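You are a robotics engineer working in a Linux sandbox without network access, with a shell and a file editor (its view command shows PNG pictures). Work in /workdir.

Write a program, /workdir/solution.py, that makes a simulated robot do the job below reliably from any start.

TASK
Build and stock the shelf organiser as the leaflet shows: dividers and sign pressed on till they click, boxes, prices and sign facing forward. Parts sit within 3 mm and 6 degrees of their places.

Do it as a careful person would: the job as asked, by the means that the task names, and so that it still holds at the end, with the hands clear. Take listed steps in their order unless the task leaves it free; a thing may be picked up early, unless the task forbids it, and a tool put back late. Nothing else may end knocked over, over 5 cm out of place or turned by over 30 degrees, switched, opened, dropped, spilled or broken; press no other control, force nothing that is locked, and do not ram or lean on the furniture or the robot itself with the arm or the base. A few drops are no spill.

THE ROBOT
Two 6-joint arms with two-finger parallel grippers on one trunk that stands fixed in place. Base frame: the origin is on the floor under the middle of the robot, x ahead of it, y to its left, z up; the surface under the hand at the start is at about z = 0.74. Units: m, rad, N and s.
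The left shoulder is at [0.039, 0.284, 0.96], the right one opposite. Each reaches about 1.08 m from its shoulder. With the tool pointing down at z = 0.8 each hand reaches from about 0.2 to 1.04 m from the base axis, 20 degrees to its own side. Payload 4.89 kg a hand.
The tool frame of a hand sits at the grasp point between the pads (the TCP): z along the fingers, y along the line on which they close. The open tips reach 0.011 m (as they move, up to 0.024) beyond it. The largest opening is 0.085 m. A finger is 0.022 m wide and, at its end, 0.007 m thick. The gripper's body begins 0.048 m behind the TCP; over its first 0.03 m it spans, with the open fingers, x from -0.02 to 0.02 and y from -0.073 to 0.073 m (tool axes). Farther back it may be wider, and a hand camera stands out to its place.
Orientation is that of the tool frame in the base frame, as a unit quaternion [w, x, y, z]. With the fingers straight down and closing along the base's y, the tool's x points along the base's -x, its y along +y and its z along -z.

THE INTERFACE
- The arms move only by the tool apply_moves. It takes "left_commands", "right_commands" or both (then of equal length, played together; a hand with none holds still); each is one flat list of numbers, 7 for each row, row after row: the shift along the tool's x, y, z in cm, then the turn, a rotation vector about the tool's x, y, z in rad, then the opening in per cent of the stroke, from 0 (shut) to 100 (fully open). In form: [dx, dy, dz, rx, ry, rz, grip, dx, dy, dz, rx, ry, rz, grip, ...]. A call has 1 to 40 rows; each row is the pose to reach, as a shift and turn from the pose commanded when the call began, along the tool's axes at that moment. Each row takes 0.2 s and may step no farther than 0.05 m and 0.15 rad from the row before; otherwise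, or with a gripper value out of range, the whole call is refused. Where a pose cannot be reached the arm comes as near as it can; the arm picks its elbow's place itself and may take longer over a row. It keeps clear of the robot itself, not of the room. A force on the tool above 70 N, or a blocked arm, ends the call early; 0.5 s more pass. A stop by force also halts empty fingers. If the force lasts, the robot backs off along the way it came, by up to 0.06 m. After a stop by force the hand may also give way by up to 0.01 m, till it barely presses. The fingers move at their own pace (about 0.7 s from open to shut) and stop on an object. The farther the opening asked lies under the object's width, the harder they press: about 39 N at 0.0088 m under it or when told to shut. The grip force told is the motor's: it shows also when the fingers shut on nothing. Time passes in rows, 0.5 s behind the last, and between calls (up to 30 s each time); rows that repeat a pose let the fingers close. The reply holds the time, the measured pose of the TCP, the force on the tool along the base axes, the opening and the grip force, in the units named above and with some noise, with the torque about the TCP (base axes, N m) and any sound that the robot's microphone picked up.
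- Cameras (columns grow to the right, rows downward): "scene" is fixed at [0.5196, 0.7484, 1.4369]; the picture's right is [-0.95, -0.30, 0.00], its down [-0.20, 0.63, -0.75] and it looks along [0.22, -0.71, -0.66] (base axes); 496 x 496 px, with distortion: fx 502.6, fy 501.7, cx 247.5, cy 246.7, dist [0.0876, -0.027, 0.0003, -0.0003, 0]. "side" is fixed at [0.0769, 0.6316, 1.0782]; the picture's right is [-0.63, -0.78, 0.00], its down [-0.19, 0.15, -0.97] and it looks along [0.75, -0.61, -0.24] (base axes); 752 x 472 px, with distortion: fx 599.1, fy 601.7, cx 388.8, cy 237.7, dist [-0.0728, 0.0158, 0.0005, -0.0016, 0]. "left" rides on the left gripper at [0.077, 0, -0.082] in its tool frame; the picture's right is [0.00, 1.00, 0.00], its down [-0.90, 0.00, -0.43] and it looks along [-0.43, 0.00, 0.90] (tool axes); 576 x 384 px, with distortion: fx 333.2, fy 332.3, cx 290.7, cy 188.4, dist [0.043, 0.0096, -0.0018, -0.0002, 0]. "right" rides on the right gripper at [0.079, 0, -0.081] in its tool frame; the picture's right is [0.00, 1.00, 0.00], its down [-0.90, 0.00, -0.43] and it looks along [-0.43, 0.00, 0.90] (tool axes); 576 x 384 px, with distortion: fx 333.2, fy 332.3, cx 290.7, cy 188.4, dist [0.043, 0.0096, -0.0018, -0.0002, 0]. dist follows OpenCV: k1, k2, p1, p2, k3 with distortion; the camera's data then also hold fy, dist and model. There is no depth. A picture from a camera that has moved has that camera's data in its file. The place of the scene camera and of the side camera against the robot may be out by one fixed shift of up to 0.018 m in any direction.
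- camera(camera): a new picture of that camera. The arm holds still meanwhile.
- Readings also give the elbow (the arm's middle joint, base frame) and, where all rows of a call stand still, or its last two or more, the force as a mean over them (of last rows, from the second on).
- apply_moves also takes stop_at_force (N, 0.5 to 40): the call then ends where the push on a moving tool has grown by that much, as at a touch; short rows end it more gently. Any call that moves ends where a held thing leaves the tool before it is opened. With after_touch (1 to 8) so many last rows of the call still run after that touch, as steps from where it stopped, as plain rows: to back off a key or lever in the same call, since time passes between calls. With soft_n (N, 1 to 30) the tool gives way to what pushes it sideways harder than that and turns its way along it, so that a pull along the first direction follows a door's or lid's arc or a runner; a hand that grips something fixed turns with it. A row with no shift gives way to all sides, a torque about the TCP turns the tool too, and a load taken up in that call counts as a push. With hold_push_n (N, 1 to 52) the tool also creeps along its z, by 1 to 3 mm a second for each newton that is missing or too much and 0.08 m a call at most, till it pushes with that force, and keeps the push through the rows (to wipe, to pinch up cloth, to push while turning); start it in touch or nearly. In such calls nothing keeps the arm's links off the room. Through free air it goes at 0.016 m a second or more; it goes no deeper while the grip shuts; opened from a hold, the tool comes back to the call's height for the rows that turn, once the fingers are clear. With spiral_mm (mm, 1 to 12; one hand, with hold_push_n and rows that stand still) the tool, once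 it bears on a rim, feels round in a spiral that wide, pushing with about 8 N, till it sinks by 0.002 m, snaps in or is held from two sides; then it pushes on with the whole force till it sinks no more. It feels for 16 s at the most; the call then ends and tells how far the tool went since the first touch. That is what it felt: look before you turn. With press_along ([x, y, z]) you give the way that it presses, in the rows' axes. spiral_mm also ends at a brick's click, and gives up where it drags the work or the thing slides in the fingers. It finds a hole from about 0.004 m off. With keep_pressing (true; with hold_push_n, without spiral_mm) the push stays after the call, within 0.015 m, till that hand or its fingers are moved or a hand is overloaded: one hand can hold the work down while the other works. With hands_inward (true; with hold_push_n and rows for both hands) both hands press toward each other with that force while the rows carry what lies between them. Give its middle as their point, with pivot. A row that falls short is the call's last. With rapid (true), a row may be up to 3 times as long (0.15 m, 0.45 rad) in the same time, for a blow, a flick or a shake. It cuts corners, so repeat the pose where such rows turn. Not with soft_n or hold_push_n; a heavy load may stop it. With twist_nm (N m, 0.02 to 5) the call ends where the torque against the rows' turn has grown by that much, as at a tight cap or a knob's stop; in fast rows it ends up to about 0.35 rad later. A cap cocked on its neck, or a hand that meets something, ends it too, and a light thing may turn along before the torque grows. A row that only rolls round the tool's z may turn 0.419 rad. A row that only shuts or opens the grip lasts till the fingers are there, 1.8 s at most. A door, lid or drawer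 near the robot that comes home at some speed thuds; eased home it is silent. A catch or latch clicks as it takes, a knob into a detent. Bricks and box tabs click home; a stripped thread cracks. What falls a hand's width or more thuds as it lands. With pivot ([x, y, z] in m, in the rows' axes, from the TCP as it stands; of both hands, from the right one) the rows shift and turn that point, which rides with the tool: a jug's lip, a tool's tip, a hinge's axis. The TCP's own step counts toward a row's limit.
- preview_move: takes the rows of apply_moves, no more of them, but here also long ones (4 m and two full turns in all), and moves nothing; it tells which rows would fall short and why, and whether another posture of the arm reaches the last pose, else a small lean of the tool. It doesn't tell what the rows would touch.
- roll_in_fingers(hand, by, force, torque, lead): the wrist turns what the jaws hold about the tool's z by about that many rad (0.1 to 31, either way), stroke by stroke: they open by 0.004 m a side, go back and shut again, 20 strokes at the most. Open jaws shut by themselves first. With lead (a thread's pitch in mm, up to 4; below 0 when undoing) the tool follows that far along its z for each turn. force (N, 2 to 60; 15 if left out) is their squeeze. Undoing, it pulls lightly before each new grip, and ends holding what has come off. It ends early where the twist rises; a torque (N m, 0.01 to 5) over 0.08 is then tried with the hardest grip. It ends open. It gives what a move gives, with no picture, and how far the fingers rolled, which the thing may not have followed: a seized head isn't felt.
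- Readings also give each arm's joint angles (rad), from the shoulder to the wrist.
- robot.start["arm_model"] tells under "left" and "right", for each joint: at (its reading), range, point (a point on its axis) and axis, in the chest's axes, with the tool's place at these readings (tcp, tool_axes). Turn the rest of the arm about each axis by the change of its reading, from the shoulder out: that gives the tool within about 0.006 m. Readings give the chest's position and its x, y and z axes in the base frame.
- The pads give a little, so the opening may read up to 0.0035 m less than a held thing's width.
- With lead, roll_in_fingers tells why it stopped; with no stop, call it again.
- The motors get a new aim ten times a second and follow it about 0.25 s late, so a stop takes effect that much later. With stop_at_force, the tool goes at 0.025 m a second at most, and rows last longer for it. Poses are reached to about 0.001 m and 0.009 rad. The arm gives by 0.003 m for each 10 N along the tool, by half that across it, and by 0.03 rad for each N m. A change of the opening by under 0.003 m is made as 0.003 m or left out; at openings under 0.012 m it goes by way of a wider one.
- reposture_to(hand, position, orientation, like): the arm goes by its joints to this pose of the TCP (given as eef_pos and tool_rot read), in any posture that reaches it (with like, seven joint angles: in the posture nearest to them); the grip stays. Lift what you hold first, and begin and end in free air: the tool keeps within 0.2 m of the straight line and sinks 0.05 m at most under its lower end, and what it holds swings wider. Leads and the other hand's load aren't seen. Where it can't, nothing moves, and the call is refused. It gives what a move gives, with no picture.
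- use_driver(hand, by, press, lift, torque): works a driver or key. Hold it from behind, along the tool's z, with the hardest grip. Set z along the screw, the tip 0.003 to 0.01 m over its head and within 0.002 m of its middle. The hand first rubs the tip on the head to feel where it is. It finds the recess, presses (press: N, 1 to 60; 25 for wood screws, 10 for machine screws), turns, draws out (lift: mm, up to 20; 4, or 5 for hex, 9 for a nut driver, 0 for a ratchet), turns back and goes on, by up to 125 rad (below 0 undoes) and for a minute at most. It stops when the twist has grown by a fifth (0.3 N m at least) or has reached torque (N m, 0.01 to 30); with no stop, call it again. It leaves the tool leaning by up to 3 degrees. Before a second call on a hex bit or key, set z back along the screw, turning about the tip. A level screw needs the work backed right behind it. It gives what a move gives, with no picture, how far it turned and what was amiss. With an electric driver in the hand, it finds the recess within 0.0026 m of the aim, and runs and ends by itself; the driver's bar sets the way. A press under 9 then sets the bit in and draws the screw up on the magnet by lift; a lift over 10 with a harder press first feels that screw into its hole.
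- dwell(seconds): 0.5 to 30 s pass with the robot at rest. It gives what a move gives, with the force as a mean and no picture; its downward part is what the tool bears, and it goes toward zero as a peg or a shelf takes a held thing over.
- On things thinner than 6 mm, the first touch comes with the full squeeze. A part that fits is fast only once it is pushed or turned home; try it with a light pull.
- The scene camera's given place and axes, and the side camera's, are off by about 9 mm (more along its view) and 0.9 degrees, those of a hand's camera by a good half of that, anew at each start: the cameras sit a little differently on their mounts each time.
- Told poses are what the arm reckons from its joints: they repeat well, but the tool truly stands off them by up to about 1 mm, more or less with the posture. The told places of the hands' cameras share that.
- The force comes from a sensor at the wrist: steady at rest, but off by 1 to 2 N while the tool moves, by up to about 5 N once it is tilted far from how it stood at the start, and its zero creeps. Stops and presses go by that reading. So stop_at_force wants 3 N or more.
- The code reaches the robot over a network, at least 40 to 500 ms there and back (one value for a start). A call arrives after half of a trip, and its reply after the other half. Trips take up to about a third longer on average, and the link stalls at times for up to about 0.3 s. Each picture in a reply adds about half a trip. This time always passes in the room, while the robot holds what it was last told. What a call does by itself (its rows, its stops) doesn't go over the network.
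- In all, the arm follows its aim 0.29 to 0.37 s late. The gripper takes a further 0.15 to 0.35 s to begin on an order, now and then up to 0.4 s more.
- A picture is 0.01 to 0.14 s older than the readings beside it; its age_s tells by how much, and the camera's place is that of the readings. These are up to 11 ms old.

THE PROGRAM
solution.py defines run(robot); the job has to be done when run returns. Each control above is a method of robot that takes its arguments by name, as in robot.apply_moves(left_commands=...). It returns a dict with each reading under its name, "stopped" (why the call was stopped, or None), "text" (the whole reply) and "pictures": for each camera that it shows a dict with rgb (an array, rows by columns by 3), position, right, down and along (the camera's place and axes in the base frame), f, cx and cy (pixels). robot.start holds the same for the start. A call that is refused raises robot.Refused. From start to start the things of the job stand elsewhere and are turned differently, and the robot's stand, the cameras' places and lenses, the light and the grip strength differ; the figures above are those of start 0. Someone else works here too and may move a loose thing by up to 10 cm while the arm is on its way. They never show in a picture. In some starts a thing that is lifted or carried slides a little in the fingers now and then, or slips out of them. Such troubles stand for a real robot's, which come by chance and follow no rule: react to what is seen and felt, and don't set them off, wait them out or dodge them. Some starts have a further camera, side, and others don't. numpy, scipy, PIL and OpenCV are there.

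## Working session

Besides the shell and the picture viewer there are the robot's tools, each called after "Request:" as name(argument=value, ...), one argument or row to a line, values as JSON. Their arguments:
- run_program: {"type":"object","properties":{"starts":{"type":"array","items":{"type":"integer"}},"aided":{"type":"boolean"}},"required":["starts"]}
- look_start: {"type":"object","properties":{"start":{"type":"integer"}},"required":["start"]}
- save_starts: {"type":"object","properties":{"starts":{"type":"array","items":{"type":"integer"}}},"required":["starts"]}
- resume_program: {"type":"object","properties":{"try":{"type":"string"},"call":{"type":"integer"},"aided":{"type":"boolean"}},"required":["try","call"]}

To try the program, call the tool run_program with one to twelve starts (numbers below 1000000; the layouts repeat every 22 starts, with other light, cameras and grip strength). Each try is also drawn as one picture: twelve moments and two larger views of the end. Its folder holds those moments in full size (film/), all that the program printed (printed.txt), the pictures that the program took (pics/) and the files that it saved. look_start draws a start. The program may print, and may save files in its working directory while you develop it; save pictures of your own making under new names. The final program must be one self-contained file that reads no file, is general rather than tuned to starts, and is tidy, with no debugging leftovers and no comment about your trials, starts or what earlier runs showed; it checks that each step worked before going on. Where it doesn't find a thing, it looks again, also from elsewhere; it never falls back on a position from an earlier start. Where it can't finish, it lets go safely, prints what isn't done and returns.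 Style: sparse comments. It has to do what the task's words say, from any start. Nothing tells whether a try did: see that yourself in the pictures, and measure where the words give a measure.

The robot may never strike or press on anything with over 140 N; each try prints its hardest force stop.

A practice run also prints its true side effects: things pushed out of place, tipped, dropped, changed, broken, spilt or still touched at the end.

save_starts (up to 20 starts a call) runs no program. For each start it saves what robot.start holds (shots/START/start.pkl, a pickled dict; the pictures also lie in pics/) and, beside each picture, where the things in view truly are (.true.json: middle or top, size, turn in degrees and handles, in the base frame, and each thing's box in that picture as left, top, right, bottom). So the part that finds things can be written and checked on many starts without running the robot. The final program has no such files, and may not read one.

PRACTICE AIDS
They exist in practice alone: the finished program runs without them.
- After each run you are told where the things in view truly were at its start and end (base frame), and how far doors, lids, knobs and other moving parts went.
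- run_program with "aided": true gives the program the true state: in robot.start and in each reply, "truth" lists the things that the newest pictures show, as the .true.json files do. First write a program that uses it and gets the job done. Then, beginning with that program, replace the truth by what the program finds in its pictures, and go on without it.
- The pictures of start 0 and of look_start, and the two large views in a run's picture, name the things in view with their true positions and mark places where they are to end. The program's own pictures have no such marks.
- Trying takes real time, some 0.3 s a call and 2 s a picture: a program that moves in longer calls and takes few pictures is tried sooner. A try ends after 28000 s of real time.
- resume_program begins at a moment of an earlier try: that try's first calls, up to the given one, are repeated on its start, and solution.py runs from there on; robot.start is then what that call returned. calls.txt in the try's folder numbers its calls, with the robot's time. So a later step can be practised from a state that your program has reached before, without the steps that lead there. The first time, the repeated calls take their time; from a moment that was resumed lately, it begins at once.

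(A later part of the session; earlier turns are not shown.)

```bash
cd /workdir && cat src/a_core.py src/b_shapes.py
```

```text
"""Builds and stocks the shelf organiser with two arms and their hand cameras."""
import copy
import itertools
from collections import namedtuple
from contextlib import suppress
from functools import cached_property

import cv2
import numpy as np
from scipy.spatial.transform import Rotation

MM = 0.001
TABLE = 0.74
X, Y, Z = np.eye(3)
rad = np.radians
norm = np.linalg.norm


class Trouble(Exception):
    """A step did not work."""


class Blocked(Trouble):
    """There is no free way; nothing has moved."""


# ---------------------------------------------------------------- poses

def frame(rotation=np.eye(3), position=(0, 0, 0)):
    pose = np.eye(4)
    pose[:3, :3], pose[:3, 3] = rotation, position
    return pose


def turn(vector):
    return Rotation.from_rotvec(vector).as_matrix()


def spin(axis, degrees):
    return frame(turn(axis * rad(degrees)))


def shift(*vector):
    return frame(position=np.ravel(vector))


def inv(pose):
    return frame(pose[:3, :3].T, -pose[:3, :3].T @ pose[:3, 3])


def apply(pose, points):
    return np.asarray(points) @ pose[:3, :3].T + pose[:3, 3]


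def rotvec(rotation):
    return Rotation.from_matrix(rotation).as_rotvec()


def on_table(x, y, yaw):
    return frame(turn(Z * yaw), (x, y, TABLE))


def apart(a, b):
    return norm(a[:3, 3] - b[:3, 3]), norm(rotvec(a[:3, :3].T @ b[:3, :3]))


def line(a, b, step, turn_step=0.1):
    distance, angle = apart(a, b)
    count = max(1, int(np.ceil(max(distance / step, angle / turn_step))))
    vector = rotvec(a[:3, :3].T @ b[:3, :3])
    return [frame(a[:3, :3] @ turn(vector * f), a[:3, 3] + f * (b[:3, 3] - a[:3, 3]))
            for f in np.arange(1, count + 1) / count]


DOWN = frame(np.diag([-1.0, 1.0, -1.0]))


# ---------------------------------------------------------------- arm

SHOULDER = np.array([0.06, 0.42, 0.96])
UPPER_ARM, FOREARM, SIDESTEP, WRIST, HAND = 0.425, 0.392, 0.134, 0.1, 0.242
MIRROR = np.diag([1.0, -1.0, 1.0, 1.0])
STROKE = 0.085


def mirrored(side, poses):
    return poses if side == "left" else MIRROR @ poses @ MIRROR


def dot(a, b):
    return (a * b).sum(-1)


def inverse_kinematics(side, poses):
    """Heading, shoulder, elbow, wrist pitch, wrist lean and roll for each pose; and the stretch."""
    poses = mirrored(side, np.asarray(poses))
    tool = poses[..., :3, 2]
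    centre = poses[..., :3, 3] - HAND * tool - SHOULDER
    radius = np.maximum(np.hypot(centre[..., 0], centre[..., 1]), 0.14)
    heading = np.arctan2(centre[..., 1], centre[..., 0]) + np.arcsin(SIDESTEP / radius)
    ahead = np.stack([np.cos(heading), np.sin(heading), 0 * heading], -1)
    lean = np.arcsin(np.clip(dot(tool, np.cross(Z, ahead)), -1, 1))
    pitch = np.arctan2(-dot(tool, ahead), -tool[..., 2])
    link = np.cos(pitch)[..., None] * ahead - np.sin(pitch)[..., None] * Z
    out, up = dot(centre - WRIST * link, ahead), centre[..., 2] - WRIST * link[..., 2]
    stretch = np.hypot(out, up)
    elbow = np.arccos(np.clip((stretch ** 2 - UPPER_ARM ** 2 - FOREARM ** 2)
                              / (2 * UPPER_ARM * FOREARM), -1, 1))
    shoulder = np.arctan2(out, up) - np.arctan2(FOREARM * np.sin(elbow),
                                                UPPER_ARM + FOREARM * np.cos(elbow))
    roll = np.arctan2(dot(np.cross(link, poses[..., :3, 0]), tool), -dot(link, poses[..., :3, 0]))
    return np.stack([heading, shoulder, elbow, pitch, lean, roll], -1), stretch


def forward_kinematics(side, joints):
    """Tool poses, and the elbow's and the wrist's centres."""
    heading, shoulder, elbow, pitch, lean, roll = np.moveaxis(joints[..., None], -2, 0)
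    ahead = np.cos(heading) * X + np.sin(heading) * Y
    across = np.cross(Z, ahead)
    knee = SHOULDER + UPPER_ARM * (np.sin(shoulder) * ahead + np.cos(shoulder) * Z)
    wrist = knee + FOREARM * (np.sin(shoulder + elbow) * ahead + np.cos(shoulder + elbow) * Z)
    link = np.cos(pitch) * ahead - np.sin(pitch) * Z
    tool = -np.cos(lean) * (np.sin(pitch) * ahead + np.cos(pitch) * Z) + np.sin(lean) * across
    first = -np.cos(roll) * link + np.sin(roll) * np.cross(tool, link)
    bend = wrist - SIDESTEP * across
    poses = np.zeros(joints.shape[:-1] + (4, 4))
    poses[..., :3, :] = np.stack([first, np.cross(tool, first), tool,
                                  bend + WRIST * link + HAND * tool], -1)
    poses[..., 3, 3] = 1
    centres = np.stack([knee, wrist, bend, bend + WRIST * link], -2)
    return mirrored(side, poses), centres * (1, 1 if side == "left" else -1, 1)


def reachable(joints, stretch, limit=0.812):
    return ((stretch < limit) & (stretch > 0.25) & (abs(joints[..., 5]) < 2.95)
            & (abs(joints[..., 4]) < 1.15) & (joints[..., 3] < 1.15) & (joints[..., 3] > -1.5))


def fingertip(gap):
    """How far the fingertips reach beyond the TCP."""
    return 0.0245 - 0.0135 * (max(gap, 0.0) / STROKE) ** 2.5


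class Arm:
    def __init__(self, robot, side):
        self.robot, self.side = robot, side
        self.opening = STROKE
        self.held = self.hold = self.grasp = self.source = None
        self.mount, self.tint = np.eye(4), None
        self.heard, self.hindered = "", False
        self.read(robot.start)

    def read(self, reply):
        w, x, y, z = reply[self.side + "_tool_rot"]
        self.pose = frame(Rotation.from_quat([x, y, z, w]).as_matrix(), reply[self.side + "_eef_pos"])
        self.gap = reply[self.side + "_finger_gap"]
        self.heard += reply.get("heard") or ""
        self.hindered |= "meet the other arm" in reply["text"]

    def feel(self, stopped=None):
        """Keeps track of the held part."""
        if self.held:
            self.held.pose = self.pose @ self.hold
            if "left the tool" in (stopped or "") or self.gap < self.grasp.width - 3 * MM:
                part, self.held = self.held, None
                part.forget()
                raise Trouble(f"the {part} slipped out of the fingers")

    @property
    def joints(self):
        return inverse_kinematics(self.side, self.pose)[0]

    @property
    def downward(self):
        return (-self.pose[2, :3]).tolist()

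    def play(self, poses, rest=0, **options):
        """Runs through the poses; tells why the arm stopped early, if it did."""
        poses = list(poses) + [poses[-1]] * rest
        while poses:
            rows, origin = [], inv(self.pose)
            poses[:1] = line(self.pose, poses[0], 0.048, 0.145)
            while poses and len(rows) < 40:
                step = origin @ poses.pop(0)
                vector = rotvec(step[:3, :3])
                rows.append([*(100 * step[:3, 3]), *vector, 100 * self.opening / STROKE])
                if norm(vector) > 2.6:
                    break
            commands = {self.side + "_commands": np.round(rows, 5).ravel().tolist()}
            reply = self.robot.apply_moves(**commands, **options)
            self.read(reply)
            self.feel(reply["stopped"])
            if reply["stopped"]:
                return reply["stopped"]
        return None

    def slide(self, goal, step=0.02, rest=0, **options):
        return self.play(line(self.pose, goal, step), rest, **options)

    def grip(self, opening):
        self.opening = float(np.clip(opening, 0, STROKE))
        self.play([self.pose], rest=1)

    def settle(self, goal):
        """Takes out what is left between the measured pose and the goal."""
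        for _ in range(3):
            distance, angle = apart(self.pose, goal)
            if distance < 0.3 * MM and angle < 0.003:
                break
            self.slide(goal, step=0.01, rest=1)

    def press(self, force, rows=6, **options):
        """Pushes straight down with the force."""
        return self.play([self.pose] * rows, hold_push_n=force, press_along=self.downward, **options)

    def follow(self, waypoints, rest=2):
        """Moves through joint waypoints, slowing down at each; the last stretch starts from a fresh reading."""
        stretches = []
        for start, end in zip(waypoints, waypoints[1:]):
            poses = forward_kinematics(self.side, np.linspace(start, end, 80))[0]
            turns = Rotation.from_matrix(poses[:-1, :3, :3].transpose(0, 2, 1) @ poses[1:, :3, :3])
            pace = np.maximum(norm(np.diff(poses[:, :3, 3], axis=0), axis=1) / 0.042, turns.magnitude() / 0.135)
            elapsed = np.r_[0, np.cumsum(pace + 1e-9)]
            weights = np.r_[0.4, np.ones(int(np.ceil(elapsed[-1]))), 0.3]
            shares = np.interp(np.cumsum(weights) / weights.sum() * elapsed[-1], elapsed, np.linspace(0, 1, 80))
            stretches.append(list(forward_kinematics(self.side, start + shares[:, None] * (end - start))[0]))
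        return len(stretches) > 1 and self.play(sum(stretches[:-1], [])) or self.play(stretches[-1], rest)


CAMERA = frame(np.array([[0, 1, 0], [-0.9026, 0, -0.4305], [-0.4305, 0, 0.9026]]).T, (0.078, 0, -0.0815))
CAMERA[:3, :3] = Rotation.from_matrix(CAMERA[:3, :3]).as_matrix()


def looking_at(target, azimuth, elevation, distance, roll=0):
    """The tool pose whose camera looks at the target; angles in degrees."""
    camera = spin(Z, azimuth) @ spin(Y, elevation - 90) @ frame(np.array([Y, X, -Z]).T) @ spin(Z, roll)
    return shift(target) @ camera @ shift(0, 0, -distance) @ inv(CAMERA)


# ---------------------------------------------------------------- shapes

TAN, WOOD, ORANGE, PINK, RED, TEAL, WHITE, DARK, PLAIN = (1 << k for k in range(9))
LANES = {PINK: -85, TEAL: 0, ORANGE: 85}
GREY = PLAIN | DARK
COLOUR_NAMES = {PINK: "pink", TEAL: "teal", ORANGE: "orange"}
CORNERS = np.array(list(itertools.product((-1, 1), repeat=3)))
UPRIGHT, OVERTURNED = np.eye(4), spin(X, 180)
ON_FACE = [spin(X, 90), spin(X, -90)]
ON_SIDE = [spin(Y, 90), spin(Y, -90)]


class Solid(namedtuple("Solid", "centre axes half")):
    """A set of oriented blocks."""

    @staticmethod
    def of(blocks):
        limits = np.sort(np.reshape(blocks, (-1, 3, 2)) * MM)
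        return Solid(limits.mean(2), np.tile(np.eye(3), (len(limits), 1, 1)), np.diff(limits)[..., 0] / 2)

    @staticmethod
    def join(solids):
        return Solid(*(np.concatenate(field) for field in zip(Solid.of([]), *solids)))

    def at(self, pose):
        return Solid(apply(pose, self.centre), pose[:3, :3] @ self.axes, self.half)

    def grown(self, margin):
        return Solid(self.centre, self.axes, self.half + margin)

    def only(self, chosen):
        return Solid(*(field[chosen] for field in self))

    def corners(self):
        return self.centre[:, None] + (CORNERS * self.half[:, None]) @ self.axes.transpose(0, 2, 1)

    def local(self, points):
        return (points - self.centre[:, None]) @ self.axes

    def distance(self, points):
        """From each block to each point."""
        return norm(np.maximum(abs(self.local(points)) - self.half[:, None], 0), axis=2)

    def hides(self, points, eye):
        middle = points.mean(0)
        sight = np.linspace(middle, eye, 12)
        slack = norm(points - middle, axis=1).max() + norm(eye - middle) / 20
        near = self.only(self.distance(sight).min(1) < slack)
        start, half = near.local(points), near.half[:, None]
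        way = near.local(eye[None]) - start + 1e-12
        a, b = (-half - start) / way, (half - start) / way
        enter, leave = np.minimum(a, b).max(2), np.maximum(a, b).min(2)
        return ((enter < leave) & (leave > 0) & (leave < 1)).any(0)


NOTHING = Solid.of([])


def both(x0, x1, *rest):
    return [(x0, x1, *rest), (-x1, -x0, *rest)]


def edge_samples(solid, spacing):
    """Points on the blocks' edges, each with its edge's direction and the corner that it is on."""
    samples = []
    for centre, _, half in zip(*solid):
        for axis in np.flatnonzero(half):
            way, count = np.eye(3)[axis], max(2, round(2 * half[axis] / spacing))
            for corner in np.unique(np.where(half > 0, CORNERS, 1) * (1 - way), axis=0):
                samples += [(centre + (corner + f * way) * half, way, corner)
                            for f in (2 * np.arange(count) + 1) / count - 1]
    return np.reshape(samples, (-1, 3, 3))


def lattice(centre, half, spacing):
    counts = np.maximum(np.round(2 * half / spacing), 1)
    return centre + half * np.array(list(itertools.product(*((2 * np.arange(n) + 1) / n - 1 for n in counts))))


class Shape:
    """Blocks (x0, x1, y0, y1, z0, z1) in mm, z up from the foot and the front toward -y.

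    Marks are (rectangle, colour) that tell the front; colour None is any but the part's own.
    Lines and studs are further rectangles that show. Bevelled edges show only as a silhouette.
    A half turn about one of the axes leaves the shape as it is, but for its marks.
    """

    def __init__(self, name, blocks, rests=(UPRIGHT,), marks=(), lines=(), studs=(), bevelled=False, axes=(Z,)):
        self.name, self.rests = name, rests
        self.solid = Solid.of(blocks)
        self.vertices = self.solid.corners().reshape(-1, 3)
        low, high = self.vertices.min(0), self.vertices.max(0)
        self.centre, self.size = (low + high) / 2, high - low
        self.radius = norm(self.size) / 2
        self.hull = Solid.of(np.c_[low, high] / MM)
        self.flips = [UPRIGHT] + [shift(self.centre) @ spin(axis, 180) @ shift(-self.centre) for axis in axes]
        self.alike = self.flips[:1] if marks else self.flips
        spacing = max(2 * MM, self.radius / 30)
        edges = edge_samples(self.solid, spacing)
        filled = sum((self.solid.distance(edges[:, 0] + 0.3 * MM * corner) == 0).any(0) * 1 for corner in CORNERS)
        edges = np.r_[edges[filled == 2], edge_samples(Solid.of(list(studs)), spacing)]
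        edges[:, 2] *= bevelled
        drawn = edge_samples(Solid.of(list(lines)), spacing) * [[1], [1], [0]]
        self.edges, self.ways, self.rims = np.r_[edges, drawn].transpose(1, 0, 2)
        self.skin = np.concatenate([lattice(centre + sign * half * axis, half * (1 - axis), 2.5 * spacing)
                                    for centre, _, half in zip(*self.solid)
                                    for axis in np.eye(3) for sign in (-1, 1)])
        patches = Solid.of([patch for patch, _ in marks])
        self.marks = [(lattice(centre, half, 3 * MM), np.sign(centre - self.centre) * (half == 0), colour)
                      for centre, half, (_, colour) in zip(patches.centre, patches.half, marks)]

    def resting(self, rest, x, y, yaw, floor=TABLE):
        """The pose that has the part's middle over x, y."""
        middle, lowest = apply(rest, self.centre), min(0, apply(rest, self.vertices)[:, 2].min())
        return shift(x, y, floor) @ frame(turn(Z * yaw)) @ shift(-middle[0], -middle[1], -lowest) @ rest


DIVIDER_X = (-127.5, -42.5, 42.5, 127.5)
DECK = 12
STRIPS = [((x - 24.2, x + 24.2, -88.4, -81.0, DECK, DECK), colour) for colour, x in LANES.items()]
STUDS = ([(x - 2.3, x + 2.3, y - 5.7, y + 5.7, 20, 20) for x in DIVIDER_X for y in (-50, 14)]
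         + both(64.3, 75.7, 69.7, 74.3, 20, 20))
POCKETS = [(x, y) for x in (-52, 52) for y in (-45, 0, 45)]
SLOTS = [shift(x * MM, y * MM, 4 * MM) for x, y in POCKETS]
PRICE = (-22, 22, -7, -7, 7, 29)

BASE = Shape("base", [(-145, 145, -90, 90, 1.7, DECK - 1.2)], marks=STRIPS, lines=[s for s, _ in STRIPS],
             studs=STUDS, bevelled=True)
DIVIDER = Shape("divider", [(-50, 50, -10, 10, 0, 13), (-50, 50, -2, 2, 0, 46), *both(49, 52.8, -10, 10, 0, 48),
                            *both(59.2, 63, -10, 10, 0, 48), *both(50, 62, -5, 5, 0, 48)],
                [UPRIGHT, ON_FACE[0], OVERTURNED])
BACK_STOP = Shape("back stop", [(-36.6, 36.6, -2.2, 2.2, 0.6, 84.4)], ON_FACE[:1], bevelled=True, axes=(Z, X, Y))
FRONT_STOP = Shape("front stop", [(-36.6, 36.6, -2.2, 2.2, 0.6, 63.4)], ON_FACE[:1], bevelled=True, axes=(Z, X, Y))
CLIP = Shape("price clip", [(-26, 26, -7, 7, 26, 36), (-26, 26, -7, -3, 0, 36), (-26, 26, 3, 7, 0, 36)],
             [UPRIGHT, *ON_FACE, OVERTURNED, *ON_SIDE], marks=[(PRICE, None)])
BOX = Shape("box", [(-27, 27, -22, 22, 0, 120)], [UPRIGHT, *ON_FACE, *ON_SIDE, OVERTURNED],
            marks=[((-16, 16, 22, 22, 11, 25), None)], axes=(Z, X, Y))
SIGN = Shape("sign", [(-100, 100, -14, 14, 0, 16), *both(78.5, 92, -2.7, 2.7, 0, 127), (-100, 100, -2, 2, 126, 180)],
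             [UPRIGHT, spin(X, 93.7), spin(X, -93.7)], marks=[((-95, 95, -2, -2, 130, 176), RED)])
RACK = Shape("rack", [(-98.5, 98.5, -62, 62, 0, 20)],
             lines=[(x - 38, x + 38, y - 2.9, y + 2.9, 20, 20) for x, y in POCKETS])
LEAFLET = Shape("leaflet", [(-215, 215, 0, 3, 3, 305)], [spin(X, -30.5)])
FOOTPRINTS = {SIGN: Shape("foot", [(-100, 100, -14, 14, 0, 16)]), LEAFLET: Shape("foot", [(-215, 215, 0, 60, 0, 6)])}
STOPS, CLICKING, MOVABLE = (BACK_STOP, FRONT_STOP), (DIVIDER, SIGN), (DIVIDER, CLIP, BOX, SIGN)


class Step:
    """One step of the leaflet: a part's place on the base, and the point above from which it goes there."""

    def __init__(self, shape, colour, place, rise, yaw=0):
        self.shape, self.colour = shape, colour
        self.place, self.rise = shift(np.array(place) * MM) @ spin(Z, yaw), np.array(rise) * MM


STEPS = ([Step(DIVIDER, WHITE, (x, -18, DECK), (0, 0, 18), 90) for x in DIVIDER_X]
         + [Step(BACK_STOP, GREY, (x, 38, DECK), (0, 0, 58)) for x in LANES.values()]
         + [Step(FRONT_STOP, GREY, (x, -74, DECK), (0, 0, 58)) for x in LANES.values()]
         + [Step(CLIP, colour, (x, -74, 50), (0, 0, 36)) for colour, x in LANES.items()]
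         + [Step(BOX, colour, (x, 9.2, DECK), (0, -10, 58)) for colour, x in LANES.items()]
         + [Step(BOX, colour, (x, -40.3, DECK), (0, -10, 86)) for colour, x in LANES.items()]
         + [Step(SIGN, DARK | RED, (0, 72, DECK), (0, 8, 18))])
TOLERANCE = 2.7 * MM


class Part:
    """A thing on the table. One that sits on the base or in the rack has that as its carrier, and a place on it."""

    def __init__(self, shape, colour, pose=None):
        self.shape, self.colour, self.pose = shape, colour, pose
        self.carrier = self.place = self.taken_at = None
        self.trail = []
        self.unsure, self.turnings, self.slack = False, 0, 1.8 * MM

    def forget(self):
        """Marks the part as missing. Its trail is where it has been missed since a hand last moved it."""
        if self.pose is not None:
            self.trail.append(self.pose)
            self.pose = self.carrier = None

    def __str__(self):
        return f"{COLOUR_NAMES.get(self.colour, '')} {self.shape.name}".strip()

    def at(self, pose):
        return Part(self.shape, self.colour, pose)

    def sits_at(self, pose, slack):
        offset = inv(pose) @ self.pose
        high = (6 if self.shape in STOPS else 2.8) * MM
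        return norm(offset[:2, 3]) < slack and abs(offset[2, 3]) < high and apart(pose, self.pose)[1] < rad(4)

    @property
    def middle(self):
        return apply(self.pose, self.shape.centre)

    @property
    def solid(self):
        return self.shape.solid.at(self.pose)


def solid_of(parts):
    return Solid.join(part.solid for part in parts)


def fingers(gap):
    inner, tip = gap / 2 / MM, fingertip(gap) / MM
    blocks = [(-11, 11, inner, inner + 7, tip - 38, tip), (-13.5, 13.5, inner + 1, inner + 14, tip - 40, tip - 7),
              (-19, 19, inner, inner + 34, tip - 60, tip - 38), (-19, 19, 0, max(64, inner + 34), -100, tip - 60)]
    return Solid.of(blocks + [(x0, x1, -y1, -y0, z0, z1) for x0, x1, y0, y1, z0, z1 in blocks])


PAD_EDGES = [(11, 11, 49, 49, -24, 6), (11, 11, 43.95, 43.95, -24, 6), (-11, -11, 42.55, 42.55, -8, 7),
             (-8, 8, 42.55, 42.55, 10.9, 10.9), (11, 11, 44.5, 49, -26.5, -26.5), (11, 11, 43.5, 48.5, 7.3, 7.3)]
OPEN_PADS = Shape("pads", [(0,) * 6], lines=PAD_EDGES + [(x0, x1, -y1, -y0, *z) for x0, x1, y0, y1, *z in PAD_EDGES])
HAND_BODY = Solid.of([(-38, 38, -38, 38, -215, -100), (-57, -30, -20, 20, -128, -90), (30, 112, -25, 25, -130, -78)])
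```

```bash
cd /workdir && cat src/d_plan.py
```

```text
# ---------------------------------------------------------------- clearance

def gaps(moving, poses, fixed, reach=0.02):
    """For each pose of the moving solid, its least gap to the fixed one, up to the reach."""
    centres = moving.centre @ poses[:, :3, :3].transpose(0, 2, 1) + poses[:, None, :3, 3]
    distances = fixed.distance(centres.reshape(-1, 3)).reshape((-1,) + centres.shape[:2])
    block, pose, piece = np.nonzero(distances < norm(moving.half, axis=1) + reach)
    a, b = poses[pose, :3, :3] @ moving.axes[piece], fixed.axes[block]
    rows_a, rows_b = a.transpose(0, 2, 1), b.transpose(0, 2, 1)
    axes = np.concatenate([rows_a, rows_b, np.cross(rows_a[:, :, None], rows_b[:, None]).reshape(-1, 9, 3)], 1)
    free = (abs(axes @ (centres[pose, piece] - fixed.centre[block])[..., None])
            - abs(axes @ a) @ moving.half[piece, :, None] - abs(axes @ b) @ fixed.half[block, :, None])[..., 0]
    length = norm(axes, axis=2)
    least = np.full(len(poses), reach)
    np.minimum.at(least, pose, np.where(length > 1e-3, free / np.maximum(length, 1e-3), -1).max(1))
    return least


def hand(gap):
    return Solid.join([fingers(gap), HAND_BODY])


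def limbs(side, joints):
    """Points along the upper arm, the forearm and the wrist."""
    poses, centres = forward_kinematics(side, joints)
    elbow, wrist, bend, flange = np.moveaxis(centres, -2, 0)
    shoulder, inward = mirrored(side, shift(SHOULDER))[:3, 3], bend - wrist
    return np.stack([(shoulder + 2 * elbow) / 3 + inward, elbow + inward, elbow, (2 * elbow + wrist) / 3,
                     (elbow + 2 * wrist) / 3, wrist, (wrist + bend) / 2, bend, flange,
                     flange + 0.06 * poses[..., :3, 2]], -2)


LIMB_RADIUS = np.array([0.085, 0.085, 0.085, 0.065, 0.06, 0.065, 0.06, 0.062, 0.062, 0.055])


def body(side, tool, gap):
    """The hand and the arm as blocks."""
    points = limbs(side, inverse_kinematics(side, tool)[0])
    cubes = Solid(points, np.tile(np.eye(3), (len(points), 1, 1)), LIMB_RADIUS[:, None] * np.full(3, 0.85))
    return Solid.join([hand(gap).at(tool), cubes])


def room(side, joints, moving, fixed):
    """For each posture, the least gap between the fixed solid and the arm with what it moves."""
    points = limbs(side, joints)
    arm = fixed.distance(points.reshape(-1, 3)).min(0).reshape(points.shape[:2]) - LIMB_RADIUS
    walls = 0.85 - abs(points[..., 1])
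    return np.minimum(gaps(moving, forward_kinematics(side, joints)[0], fixed), np.minimum(arm, walls).min(1))


def raised(side, joints, height):
    above, stretch = inverse_kinematics(side, shift(0, 0, height) @ forward_kinematics(side, joints)[0])
    return above if reachable(above, stretch) else joints - height / 0.8 * np.eye(6)[1]


def route(side, start, goal, moving, fixed):
    """Joint waypoints between two postures that keep clear, as low as that allows; or None."""
    ends = forward_kinematics(side, np.array([start, goal]))[0]
    snug = np.minimum(room(side, np.array([start, goal]), moving, fixed), 12 * MM) - 1.5 * MM

    def clear(waypoints):
        joints = np.concatenate([np.linspace(a, b, 3 + int(abs((b - a) * [80, 80, 50, 35, 35, 15]).max()))
                                 for a, b in zip(waypoints, waypoints[1:])])
        poses = forward_kinematics(side, joints)[0]
        away = norm((poses[:, None, :3, 3] - ends[:, :3, 3]) * (1, 1, 0.1), axis=2)
        wanted = np.minimum((snug + 0.2 * away).min(1), 18 * MM)
        return all((room(side, joints[k::4], moving, fixed) >= wanted[k::4]).all() for k in (2, 0, 1, 3) if k < len(joints))

    heights = sorted(itertools.product((0, 0.03, 0.07, 0.12, 0.18, 0.26), repeat=2), key=sum)
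    for first, second in heights:
        waypoints = [start] + [raised(side, start, first)] * (first > 0) + [raised(side, goal, second)] * (second > 0) + [goal]
        if clear(waypoints):
            return waypoints
    chance = np.random.default_rng(0)
    for _ in range(60):
        first, second = (raised(side, end, chance.uniform(0.05, 0.25)) + chance.normal(size=6) * [0.06, 0, 0, 0.1, 0.1, 0.2]
                         for end in (start, goal))
        middle = raised(side, (first + second) / 2, chance.uniform(0, 0.15))
        if clear([start, first, middle, second, goal]):
            return [start, first, middle, second, goal]
    return None


# ---------------------------------------------------------------- grasps

Grasp = namedtuple("Grasp", "pose width opening back cost fitting")
LEANS = (0, 15, -15, 30, -30, 45, -45, 60, -60)


def pinches(shape, axis, up, floor, width, leans=LEANS, cost=0.0, fitting=0, spare=16):
    """Grasps that close along the axis and come from about the way up, with their tips at the floor point.

    Those that lean by less than the fitting angle may set the part in its place.
    """
    width, opening = width * MM, min(STROKE, (width + spare) * MM)
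    for lean, sign in itertools.product(leans, (1, -1)):
        way = -turn(axis * rad(lean)) @ up
        pad = np.array(floor) * MM + up * (11 * abs(np.sin(rad(lean))) + 10 * np.cos(rad(lean))) * MM
        pose = frame(np.array([np.cross(sign * axis, way), sign * axis, way]).T, pad + way * (10 * MM - fingertip(width)))
        back = next((d for d in (0.06, 0.07, 0.08) if gaps(fingers(opening).grown(np.array([0, 0.01, 0])),
                                                           pose[None] @ shift(0, 0, -d), shape.solid)[0] > 0.018), 0.09)
        grasp = Grasp(pose, width, opening, back, cost + (lean / 50) ** 2, abs(lean) < fitting)
        if (gaps(hand(opening), approach(pose, grasp), shape.solid).min() > 1.5 * MM
                and gaps(HAND_BODY, pose[None], shape.solid)[0] > 6 * MM
                and gaps(fingers(width + MM), pose[None], shape.solid)[0] > 0):
            yield grasp


def approach(tool, grasp):
    return np.array([tool @ shift(0, 0, -f * grasp.back) for f in np.linspace(0, 1, 5)])


def stop_grasps(shape):
    top = 2 * shape.centre[2] / MM
    grasps, central = list(pinches(shape, Y, Z, (0, 0, top - 27), 5, fitting=50)), []
    for sign in (1, -1):
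        grasps += pinches(shape, Y, sign * X, (sign * 15, 0, top - 14), 5, cost=2, fitting=90)
        for depth, cost in ((6, 2), (1.8, 3)):
            grasps += pinches(shape, X, sign * Y, (0, -sign * depth, top - 20), 74, LEANS[:7], cost, fitting=90)
            central += pinches(shape, X, sign * Y, (0, -sign * depth, top / 2), 74, LEANS[:3], cost + 0.5)
            if top < 75:
                central += pinches(shape, Z, sign * Y, (0, -sign * depth, top / 2), top, LEANS[:5], cost)
    return grasps + central + [grasp._replace(pose=shape.flips[3] @ grasp.pose, cost=grasp.cost + 5) for grasp in grasps]


def divider_grasps(shape):
    yield from pinches(shape, Y, Z, (0, 0, 17), 4, fitting=50)
    for end in (-56.1, 56.1):
        yield from pinches(shape, X, Z, (end, 0, 22), 14.2, (0,), cost=1)
        for face in (1, -1):
            yield from pinches(shape, X, face * Y, (end, face * 3.5, 34), 14.2, cost=0.5)
    for face in (1, -1):
        yield from pinches(shape, Z, face * Y, (0, -face * 6, 23), 46, cost=0.5)
    yield from pinches(shape, Y, -Z, (0, 0, 20), 20, cost=1)


def clip_grasps(shape):
    yield from pinches(shape, Y, Z, (0, 0, 14), 14, fitting=65)
    yield from pinches(shape, X, Z, (0, 0, 14), 52, cost=0.7, fitting=65)
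    for up in (Y, -Y):
        yield from pinches(shape, X, up, (0, -4 * up[1], 22), 52, cost=1)
        yield from pinches(shape, Z, up, (0, -4 * up[1], 18), 36, cost=1)
    yield from pinches(shape, X, -Z, (0, 0, 22), 52, cost=1)


def box_grasps(shape):
    for axis, width, across in ((X, 54, Y), (Y, 44, X)):
        yield from pinches(shape, axis, Z, (0, 0, 88), width, LEANS[:7], fitting=50, spare=20)
        yield from pinches(shape, axis, Z, (0, 0, 96), width, LEANS[3:7], cost=0.3, fitting=50, spare=16)
        for sign in (1, -1):
            rim = sign * np.cross(axis, Z) * (shape.size @ across / 2 / MM - 10)
            for height in (86, 98):
                yield from pinches(shape, axis, Z, rim + height * Z, width, (sign * 55, sign * 65), cost=0.5, spare=20)
        yield from pinches(shape, axis, -Z, (0, 0, 32), width, (45, -45), cost=1, spare=20)
        for up in (across, -across):
            yield from pinches(shape, axis, up, (*(-10 * up[:2]), 60), width, (0, 30, -30, 55, -55), cost=1, spare=20)


def sign_grasps(shape):
    yield from pinches(shape, Y, Z, (0, 0, 148), 4, fitting=65)
    for side in (-1, 1):
        yield from pinches(shape, Y, Z, (60 * side, 0, 148), 4, cost=1.5)
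        for face in (1, -1):
            yield from pinches(shape, X, face * Y, (85.2 * side, -face * 8.5, 60), 13.5, (0, 20, -20, 35, -35, 50, -50), cost=2)


def stud_grasps(shape):
    for x, y in itertools.product(DIVIDER_X, (-50, 14)):
        yield from pinches(shape, X, Z, (x, y, DECK + 1.6), 7, (0, 15, -15), spare=14)
        yield from pinches(shape, Y, Z, (x, y, DECK + 1.6), 14, (0, 15, -15), spare=14)


GRASPS = {shape: list(grasps(shape)) for shape, grasps in (
    (DIVIDER, divider_grasps), (BACK_STOP, stop_grasps), (FRONT_STOP, stop_grasps), (CLIP, clip_grasps),
    (BOX, box_grasps), (SIGN, sign_grasps), (BASE, stud_grasps))}


# ---------------------------------------------------------------- planning transfers

SIDES = ("left", "right")
Station = namedtuple("Station", "pose rise drop", defaults=[0.0])
Leg = namedtuple("Leg", "side grasp station")
HOP = 15 * MM * Z


def strain(side, tools):
    """The cost of working at these tool poses; infinite where the arm cannot."""
    joints, stretch = inverse_kinematics(side, tools)
    cost = (np.maximum(stretch - 0.76, 0) / 0.04) ** 2 + 1.5 * (1 + tools[..., 2, 2]) + 0.05 * joints[..., 5] ** 2
    return np.where(reachable(joints, stretch, 0.804), cost, np.inf)


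def station_costs(side, grasps, stations):
    """The strain of each grasp at each station."""
    poses, rises, _ = (np.array(field) for field in zip(*stations))
    tools = poses @ np.array([grasp.pose for grasp in grasps])[:, None]
    lifted, backed = tools.copy(), tools.copy()
    lifted[..., :3, 3] += rises
    backed[..., :3, 3] -= tools[..., :3, 2] * np.array([grasp.back for grasp in grasps])[:, None, None]
    costs = np.max([strain(side, poses) for poses in (tools, lifted, backed)], 0)
    return np.where(tools[..., 2, 2] < -0.3, costs, np.inf)


def leeway(side, grasp, station, fixed):
    """The least gap that the arm leaves while it takes or leaves a part there."""
    tool = shift(0, 0, 2 * MM) @ station.pose @ grasp.pose
    lift = np.array([shift(f * station.rise) @ tool for f in (0, 0.5, 1)])
    return min(room(side, inverse_kinematics(side, poses)[0], hand(gap), fixed).min()
               for poses, gap in ((approach(tool, grasp), grasp.opening), (lift, grasp.width)))


def plan(shape, start, spots, goals, fixed, fitting, shunned=()):
    """The cheapest legs from the start to one of the goals, with new grasps at spots on the way; or None."""
    grasps, stations = GRASPS[shape], [start, *spots, *goals]
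    costs = np.array([station_costs(side, grasps, stations) for side in SIDES])
    costs += np.array([grasp.cost for grasp in grasps])[:, None] / 2 + 1.5
    costs += np.array([norm(station.pose[:3, 3] - start.pose[:3, 3]) + 200 * station.drop for station in stations])
    if fitting:
        costs[:, [not grasp.fitting for grasp in grasps], -len(goals):] = np.inf
    for side, grasp in shunned:
        costs[SIDES.index(side), [other is grasp for other in grasps], 0] += 2
    checked = set()
    while True:
        values = [np.r_[np.full(len(stations) - len(goals), np.inf), np.zeros(len(goals))]]
        for _ in range(4):
            onward = (costs + values[-1]).min(2, keepdims=True)
            values.append(np.minimum(values[-1], (costs + onward).min((0, 1))))
        if np.isinf(values[-1][0]):
            return None
        legs, uses, here = [], [], 0
        for value in values[-2::-1]:
            if here >= len(stations) - len(goals):
                break
            total = costs[:, :, here, None] + costs + value
            arm, grasp, there = np.unravel_index(total.argmin(), total.shape)
            legs.append(Leg(SIDES[arm], grasps[grasp], stations[there]))
            uses += [(arm, grasp, here), (arm, grasp, there)]
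            here = there
        fresh = set(uses) - checked
        if not fresh:
            return legs
        for arm, grasp, station in fresh:
            gap = leeway(SIDES[arm], grasps[grasp], stations[station], fixed)
            costs[arm, grasp, station] += np.inf if gap < 2 * MM else max(0, 1 - gap / (10 * MM))
        checked |= fresh


def free_spots(part, table, fixed, count=24):
    """Stations on the bare table, well spread, with the part upright or about as it rests now."""
    shape = part.shape
    points = np.array([(x, y, 0) for x in np.arange(0.5, 0.94, 0.025) for y in np.arange(-0.65, 0.66, 0.025)])
    points = points[(abs(table.local(points)[0]) < table.half[0] - 0.03)[:, :2].all(1)]
    rests = [rest for rest in shape.rests
             if rest is shape.rests[0] or rest[2, :3] @ part.pose[2, :3] > 0.5 or part.pose[2, 2] < -0.9]
    poses = np.tile([shape.resting(rest, 0, 0, yaw) for rest in rests for yaw in rad(np.arange(0, 360, 30))],
                    (len(points), 1, 1, 1))
    poses[..., :3, 3] += points[:, None]
    free = np.array([gaps(shape.hull, column, fixed, 0.05) for column in poses.swapaxes(0, 1)]).T
    corners = shape.hull.corners()[0] @ poses[..., :3, :3].swapaxes(-1, -2) + poses[..., None, :3, 3]
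    inside = table.half[0, :2] - abs(table.local(corners.reshape(-1, 3))[0, :, :2]).reshape(*free.shape, -1, 2)
    usable = (free > 0.016) & (inside.min((2, 3)) > 0.005)
    merit, spots = (free * usable).mean(1), []
    for _ in range(count):
        best = merit.argmax()
        if merit[best] <= 0:
            break
        spots += [Station(pose, HOP) for pose in poses[best, usable[best]]]
        merit[norm(points - points[best], axis=1) < 0.07] = 0
    return spots
```

```bash
cd /workdir && cat src/e_scene.py
```

```text
# ---------------------------------------------------------------- the table and what is on it

SURVEY = ((0.62, 0.6), (0.82, 0.6), (0.82, 0.35), (0.62, 0.35), (0.62, 0.1), (0.8, 0.1))
# Rounds of a search: the shift of a fresh overview, if any; how far off to look; the score that will do.
SEARCH = ((None, 0.38, SURE), (None, 0.24, 0.7), (None, 0.3, 0.62), (None, 0.24, PLAUSIBLE), ((0, 0), 0.3, 0.7),
          (None, 0.24, PLAUSIBLE), ((-0.07, -0.1), 0.3, PLAUSIBLE), ((0.04, 0.08), 0.3, PLAUSIBLE))
FARTHEST = 1.18
PARKED = shift(0.55, 0.6, 1.1) @ DOWN
KIT = [(LEAFLET, WHITE | DARK | ORANGE | PINK | TEAL, 1), (SIGN, DARK | RED, 1), (RACK, WOOD, 1),
       *((BOX, colour, 2) for colour in LANES), (DIVIDER, WHITE, 4), *((CLIP, colour, 1) for colour in LANES)]
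VANTAGES = np.array([[looking_at((0, 0, 0), azimuth, elevation, distance, roll) for roll in range(0, 360, 45)]
                     for azimuth in range(0, 360, 20) for elevation in (30, 45, 62, 80)
                     for distance in (0.22, 0.3, 0.42)])


class Scene:
    def __init__(self, robot):
        self.robot = robot
        self.arms = {side: Arm(robot, side) for side in SIDES}
        self.table = Solid.of([(450, 1500, -900, 900, 700, TABLE / MM)])
        self.base = Part(BASE, DARK)
        self.parts = [self.base]
        self.shunned, self.prepared, self.loosened = [], False, False
        self.chance = np.random.default_rng(0)

    def all(self, *shapes):
        return [part for part in self.parts if part.shape in shapes]

    def riders(self, carrier):
        return [part for part in self.parts if part.carrier is carrier]

    def put(self, carrier, pose):
        carrier.pose = pose
        for part in self.riders(carrier):
            part.pose = pose @ part.place

    def others(self, *parts):
        return solid_of(part for part in self.parts if part.pose is not None and part not in parts)

    def obstacles(self, *parts):
        return Solid.join([self.others(*parts), self.table])

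    def partner(self, arm):
        return next(other for other in self.arms.values() if other is not arm)

    def park(self, arm):
        parked = mirrored(arm.side, PARKED)
        if apart(arm.pose, parked)[0] > 0.02:
            self.move(arm, parked)

    def travel(self, arm, tool):
        """Parks the other hand and takes this one to the pose."""
        try:
            self.park(self.partner(arm))
        except Blocked:
            self.park(arm)
            self.park(self.partner(arm))
        self.move(arm, tool)

    def move(self, arm, tool, reserved=NOTHING):
        """Takes the hand to the pose, round everything that is known."""
        joints, stretch = inverse_kinematics(arm.side, tool)
        other = self.partner(arm)
        moving = Solid.join([hand(arm.gap)] + ([arm.held.shape.solid.at(arm.hold)] if arm.held else []))
        fixed = Solid.join([self.obstacles(arm.held), body(other.side, other.pose, other.gap).grown(0.02), reserved])
        waypoints = reachable(joints, stretch) and route(arm.side, arm.joints, joints, moving, fixed)
        if not waypoints:
            raise Blocked(f"the {arm.side} hand has no free way")
        if arm.follow(waypoints):
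            raise Trouble(f"the {arm.side} hand was stopped on its way")

    def lift_clear(self, arm):
        """Raises a hand above whatever may stand on the table."""
        height = TABLE + 0.23 - arm.pose[2, 3]
        if height > 0.01:
            with suppress(Blocked):
                self.move(arm, forward_kinematics(arm.side, raised(arm.side, arm.joints, height))[0])

    def snap(self, arm):
        return View(arm, self.robot.camera(camera=arm.side)["pictures"][arm.side])

    def views_from(self, arm, tools):
        views = []
        for tool in tools:
            if reachable(*inverse_kinematics(arm.side, tool)):
                self.travel(arm, tool)
                views.append(self.snap(arm))
        return views

    def overview(self, offset=(0, 0)):
        return [view for arm in self.arms.values() for view in self.views_from(
            arm, [mirrored(arm.side, shift(x + offset[0], y + offset[1], 1.08) @ DOWN) for x, y in SURVEY])]

    def look(self, target, merit, earlier=(), busy=None, reserved=NOTHING):
        """A picture of the target from the best place that a hand can get to, away from the earlier ones.

        A busy arm stays where it is, and the reserved space is left to it. None if there is no such place.
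        """
        arms = [arm for arm in self.arms.values() if arm is not busy]
        tools = shift(target) @ VANTAGES
        eyes = (tools[:, 0] @ CAMERA)[:, :3, 3]
        merits = np.array([merit(eye) for eye in eyes], float)
        for view in earlier:
            merits *= np.clip(norm(eyes - view.camera[:3, 3], axis=1) / 0.25, 0, 1)
        scores = np.array([merits[:, None] / (8 + strain(arm.side, tools)) for arm in arms])
        fixed = Solid.join([self.obstacles(), reserved])
        for index in np.argsort(-scores, axis=None)[:np.count_nonzero(scores > 0)]:
            which, *vantage = np.unravel_index(index, scores.shape)
            arm, tool = arms[which], tools[tuple(vantage)]
            if room(arm.side, inverse_kinematics(arm.side, tool[None])[0], hand(STROKE), fixed)[0] > 0.019:
                try:
                    self.move(arm, tool, reserved) if busy else self.travel(arm, tool)
                except Blocked:
                    continue
                if arm.gap < 0.06 and not arm.held:
                    arm.grip(STROKE)
                return self.snap(arm)
        return None

    def survey(self):
        """Finds the table and every part, and calibrates the cameras on the fingers and the base."""
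        views, stills = self.overview(), {}
        for arm in self.arms.values():
            own = [view for view in views if view.arm is arm]
            stills[arm], arm.tint = pad_view(arm, own), table_tint(own)
        self.table = find_table(views)
        found = search(self.base, views, self.others(), self.table, self.area(0.08), [UPRIGHT])
        if not found:
            raise Trouble("the base is not in sight")
        self.base.pose = found[0][1].pose
        facing(self.base, views, self.others(self.base))
        for arm in self.arms.values():
            way = self.base.middle - mirrored(arm.side, shift(SHOULDER))[:3, 3]
            heading = np.degrees(np.arctan2(way[1], way[0]))
            views += self.views_from(arm, [looking_at(self.base.middle, heading + azimuth, 55, 0.42, roll) for azimuth, roll
                                           in ((-35, -70), (0, -100), (0, 0), (0, 100), (35, 70))])
            if calibrate(arm, self.base, [view for view in views if view.arm is arm], stills[arm]) < PLAUSIBLE:
                raise Trouble("the base does not show as it should")
        self.table = find_table(views)
        for shape, colour, count in KIT:
            parts = [Part(shape, colour) for _ in range(count)]
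            area = self.area(0.12, np.inf) if shape is LEAFLET else self.area()
            rests = shape.rests[:2 if shape is DIVIDER else 1]
            found = search(parts[0], views, self.others(), self.table, area, rests, count)
            self.parts += parts
            for part, (score, guess) in itertools.zip_longest(parts, found, fillvalue=(0, None)):
                part.pose, part.unsure = guess.pose if score > 0.3 else None, score < 0.65 and shape is not LEAFLET
            if shape is RACK:
                self.fill_rack(parts[0], views)
        self.parts = [part for part in self.parts if part.shape is not LEAFLET or part.pose is not None]
        for part in self.all(*MOVABLE):
            if part.unsure:
                part.forget()
                part.unsure = False
                self.find(part)
            elif part.pose is not None:
                fit(part, best_views(part, views, self.others(part)), self.others(part), sliding(3, 3))
                self.face(part, views)

    def area(self, margin=0.0, farthest=FARTHEST):
        corners = self.table.corners()[0, :, :2]
        return corners.min(0) + margin, np.minimum(corners.max(0) - margin, (farthest, np.inf))

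    def inset(self, points):
        """How far the points keep within the table's edges."""
        return (self.table.half[0] - abs(self.table.local(points)[0]))[:, :2].min()

    def fill_rack(self, rack, views):
        """Puts the grey stops on the side of the rack that shows more grey."""
        def greyness(pose):
            return sum(hue(Part(BACK_STOP, DARK, pose @ slot), views, self.others()) for slot in SLOTS[:3])

        if rack.pose is None:
            self.find(rack)
        for k, slot in enumerate(SLOTS):
            stop = Part(BACK_STOP if k < 3 else FRONT_STOP, GREY)
            stop.carrier, stop.place = rack, slot
            self.parts.append(stop)
        self.put(rack, max(rack.pose, rack.pose @ spin(Z, 180), key=greyness))
        stops = self.riders(rack)
        others = self.others(rack, *stops)
        fit(rack, best_views(rack, views, others), others, sliding(3, 2), riders=stops)

    def face(self, part, views):
        """Makes sure which way the part's front looks, if its marks can be seen."""
        if not part.shape.marks:
            return
        points, normal, _ = part.shape.marks[0]
        others, closer = self.others(part), []
        cover = Solid.join([others, self.table.grown(-MM)])

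        def merit(eye):
            sights = [(apply(rival.pose, points), rival.pose[:3, :3] @ normal) for rival in flipped(part)]
            return max((1 - cover.hides(mark, eye).mean()) * ((eye - mark[0]) @ out / norm(eye - mark[0]) - 0.25)
                       / norm(eye - mark[0]) for mark, out in sights)

        while (lead := facing(part, views + closer, others)) < 15 and len(closer) < 3:
            view = self.look(part.middle, merit, closer)
            if view is None:
                break
            closer.append(view)
            fit(part, closer, others, sliding(3, 3))
        part.unsure = lead < 15

    def audit(self, views):
        """Forgets the loose parts that the views do not show where they were."""
        for part in self.all(RACK, *MOVABLE):
            if part.pose is not None and part.carrier is None:
                others, seen = self.others(part), part.at(part.pose)
                near = [view for view in views if norm(view.camera[:3, 3] - part.middle) < 0.55]
                if sum(map(len, outlines([part], near, others))) > 150 and support(part, near, others) < 0.6:
                    fit(seen, near, others, sliding(4, 4))
                    note("audit", seen, near, part.pose, None, part, likeness(seen, near, others))
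                    if likeness(seen, near, others) < 0.4:
                        part.forget()

    def find(self, part):
        """Looks for a part round where it was last, then all over the table."""
        for rider in self.riders(part):
            rider.pose = None
        for arm in self.arms.values():
            self.lift_clear(arm)
        spots = [apply(pose, part.shape.centre) for pose in part.trail]
        target = origin = next((spot for spot in spots[::-1] if norm((spot - spots[0])[:2]) < 0.15), None)
        views = []
        for offset, distance, enough in SEARCH:
            if offset:
                found = search(part, self.overview(offset), self.others(), self.table, self.area(), part.shape.rests)
                target, views = found[0][1].middle if found else origin, []
            if target is None:
                continue
            target = np.r_[target[:2], min(target[2], TABLE + 0.05)]
            views = self.circle(target, max(distance, 2.5 * part.shape.radius), views)
            self.audit(views)
            score, guess = self.locate(part, views, target)
            note("found", guess, views, target, score)
            if score > enough:
                self.put(part, guess.pose)
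                self.face(part, views)
                return
            if score > 0.45 and (score > PLAUSIBLE or norm(guess.middle - target) > 0.03):
                target = guess.middle
            elif origin is not None:
                target = origin
        raise Trouble(f"the {part} is not to be found")

    def circle(self, target, distance, views):
        """The views and three more of the target, from about that distance."""
        cover = self.others()
        points = target + 0.03 * np.array([Z, X + Z / 2, Y + Z / 2, Z / 2 - X, Z / 2 - Y])

        def merit(eye):
            sight = eye - target
            fitness = np.exp(-((norm(sight) - distance) / 0.12) ** 2 - ((sight[2] / norm(sight) - 0.85) / 0.35) ** 2)
            return fitness * (1.1 - cover.hides(points, eye).mean())

        for _ in range(3):
            views = views + list(filter(None, [self.look(target, merit, views)]))
        return views

    def locate(self, part, views, target):
        """The likeliest pose of a part near the target, with its score."""
        shape, others = part.shape, self.others()
        sketches = [Sketch(view, [other for other in self.parts if other.pose is not None]) for view in views]
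        area = np.clip([target[:2] - 0.2, target[:2] + 0.2], *self.area())
        guesses = [guess for _, guess in search(part, views, others, self.table, area, shape.rests)]
        for pose in self.haunts(part):
            guesses.append(part.at(pose))
            reach = np.r_[3 * MM, 3 * MM, 3 * MM * (shape not in (BASE, RACK)), rad([7 * (shape in STOPS), 0, 3])]
            fit(guesses[-1], views, others, reach, pose if shape in STOPS else None)
        found = [(credit(guess, sketches, others), guess) for guess in guesses]
        if shape not in (BASE, RACK, LEAFLET):
            score, guess = trace(part, sketches, others, target)
            found.append((score - 0.03, guess and self.laid(guess, views)))
        found = [(score, guess) for score, guess in found if guess and guess.middle[0] < FARTHEST]
        score, guess = max(found, key=lambda entry: entry[0], default=(0, None))
        if guess and part.trail and shape is RACK:
            guess.pose = min((guess.pose @ flip for flip in shape.alike), key=lambda pose: apart(pose, part.trail[-1])[1])
        elif guess and part.taken_at is not None and shape in STOPS and guess.pose[2, 2] < 0.7:
            guess.pose = min((guess.pose @ flip for flip in shape.alike), key=lambda pose: norm(pose[:3, 3] - part.taken_at)
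                             - 0.1 * pose[2, 2] - 0.001 * pose[2, 1])
        return score, guess

    def haunts(self, part):
        """The poses in which a missing part is worth trying first."""
        poses = part.trail[-2:]
        if part.shape in STOPS:
            poses += [rack.pose @ slot for rack in self.all(RACK) if rack.pose is not None for slot in SLOTS]
        return poses + [self.base.pose @ step.place for step in STEPS if step.shape is part.shape and self.base.pose is not None]

    def laid(self, part, views):
        """The part lying level on what is beneath it, if the views bear that out; else as it is."""
        shape, others = part.shape, self.others()
        pose, rest = max(itertools.product([part.pose @ flip for flip in shape.alike], shape.rests),
                         key=lambda pair: pair[0][2, :3] @ pair[1][2, :3])
        tilt = np.cross(pose[:3, :3] @ rest[2, :3], Z)
        level = part.at(shift(part.middle) @ frame(turn(tilt)) @ shift(-part.middle) @ pose)
        lifts = np.array([shift(0, 0, height * MM) for height in np.arange(-5, 5, 0.25)])
        free = gaps(level.solid.grown(4 * MM * (abs(rest[2, :3]) - 1)), lifts, self.obstacles()) > 0
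        if pose[2, :3] @ rest[2, :3] > 0.98 and free.any() and not free[0]:
            level.pose = lifts[free.argmax()] @ level.pose
            fit(level, views, others, sliding(2, 2))
            if likeness(level, views, others) > likeness(part, views, others) - 0.1:
                return level
        return part.at(pose)

    def anchor(self, carrier, view, near, hands):
        """The pose of the base or the rack by this picture, if it shows it well enough near the point; else None."""
        rigid = [part for part in self.riders(carrier) if part.shape is DIVIDER]
        others = Solid.join([self.others(carrier, *rigid), hands])
        seen, *riders = group = [part.at(part.pose) for part in [carrier, *rigid]]
        fit(seen, [view], others, np.array([6 * MM, 6 * MM, 1.5 * MM, 0, 0, rad(1.5)]), shift(near), riders)
        agreement, doubt = support(seen, [view], others, riders), vagueness(group, view, others, shift(near))
        note("base", seen, view, carrier.pose, None, agreement, doubt / MM, (seen.pose @ inv(carrier.pose) @ shift(near))[:3, 3] / MM - near / MM)
        return seen.pose if agreement > 0.6 and doubt < MM else None

    def anchored(self, carrier, views, near, arm=None):
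        """The views that show the carrier, each set right by it; the arm's own view moves the carrier instead."""
        good = []
        for view in filter(None, views):
            hands = NOTHING if arm in (None, view.arm) else body(arm.side, arm.pose, arm.gap)
            pose = self.anchor(carrier, view, near, hands)
            if pose is not None:
                if view.arm is arm:
                    self.put(carrier, pose)
                view.told = carrier.pose @ inv(pose) @ view.told
                good.append(view)
        return good
```

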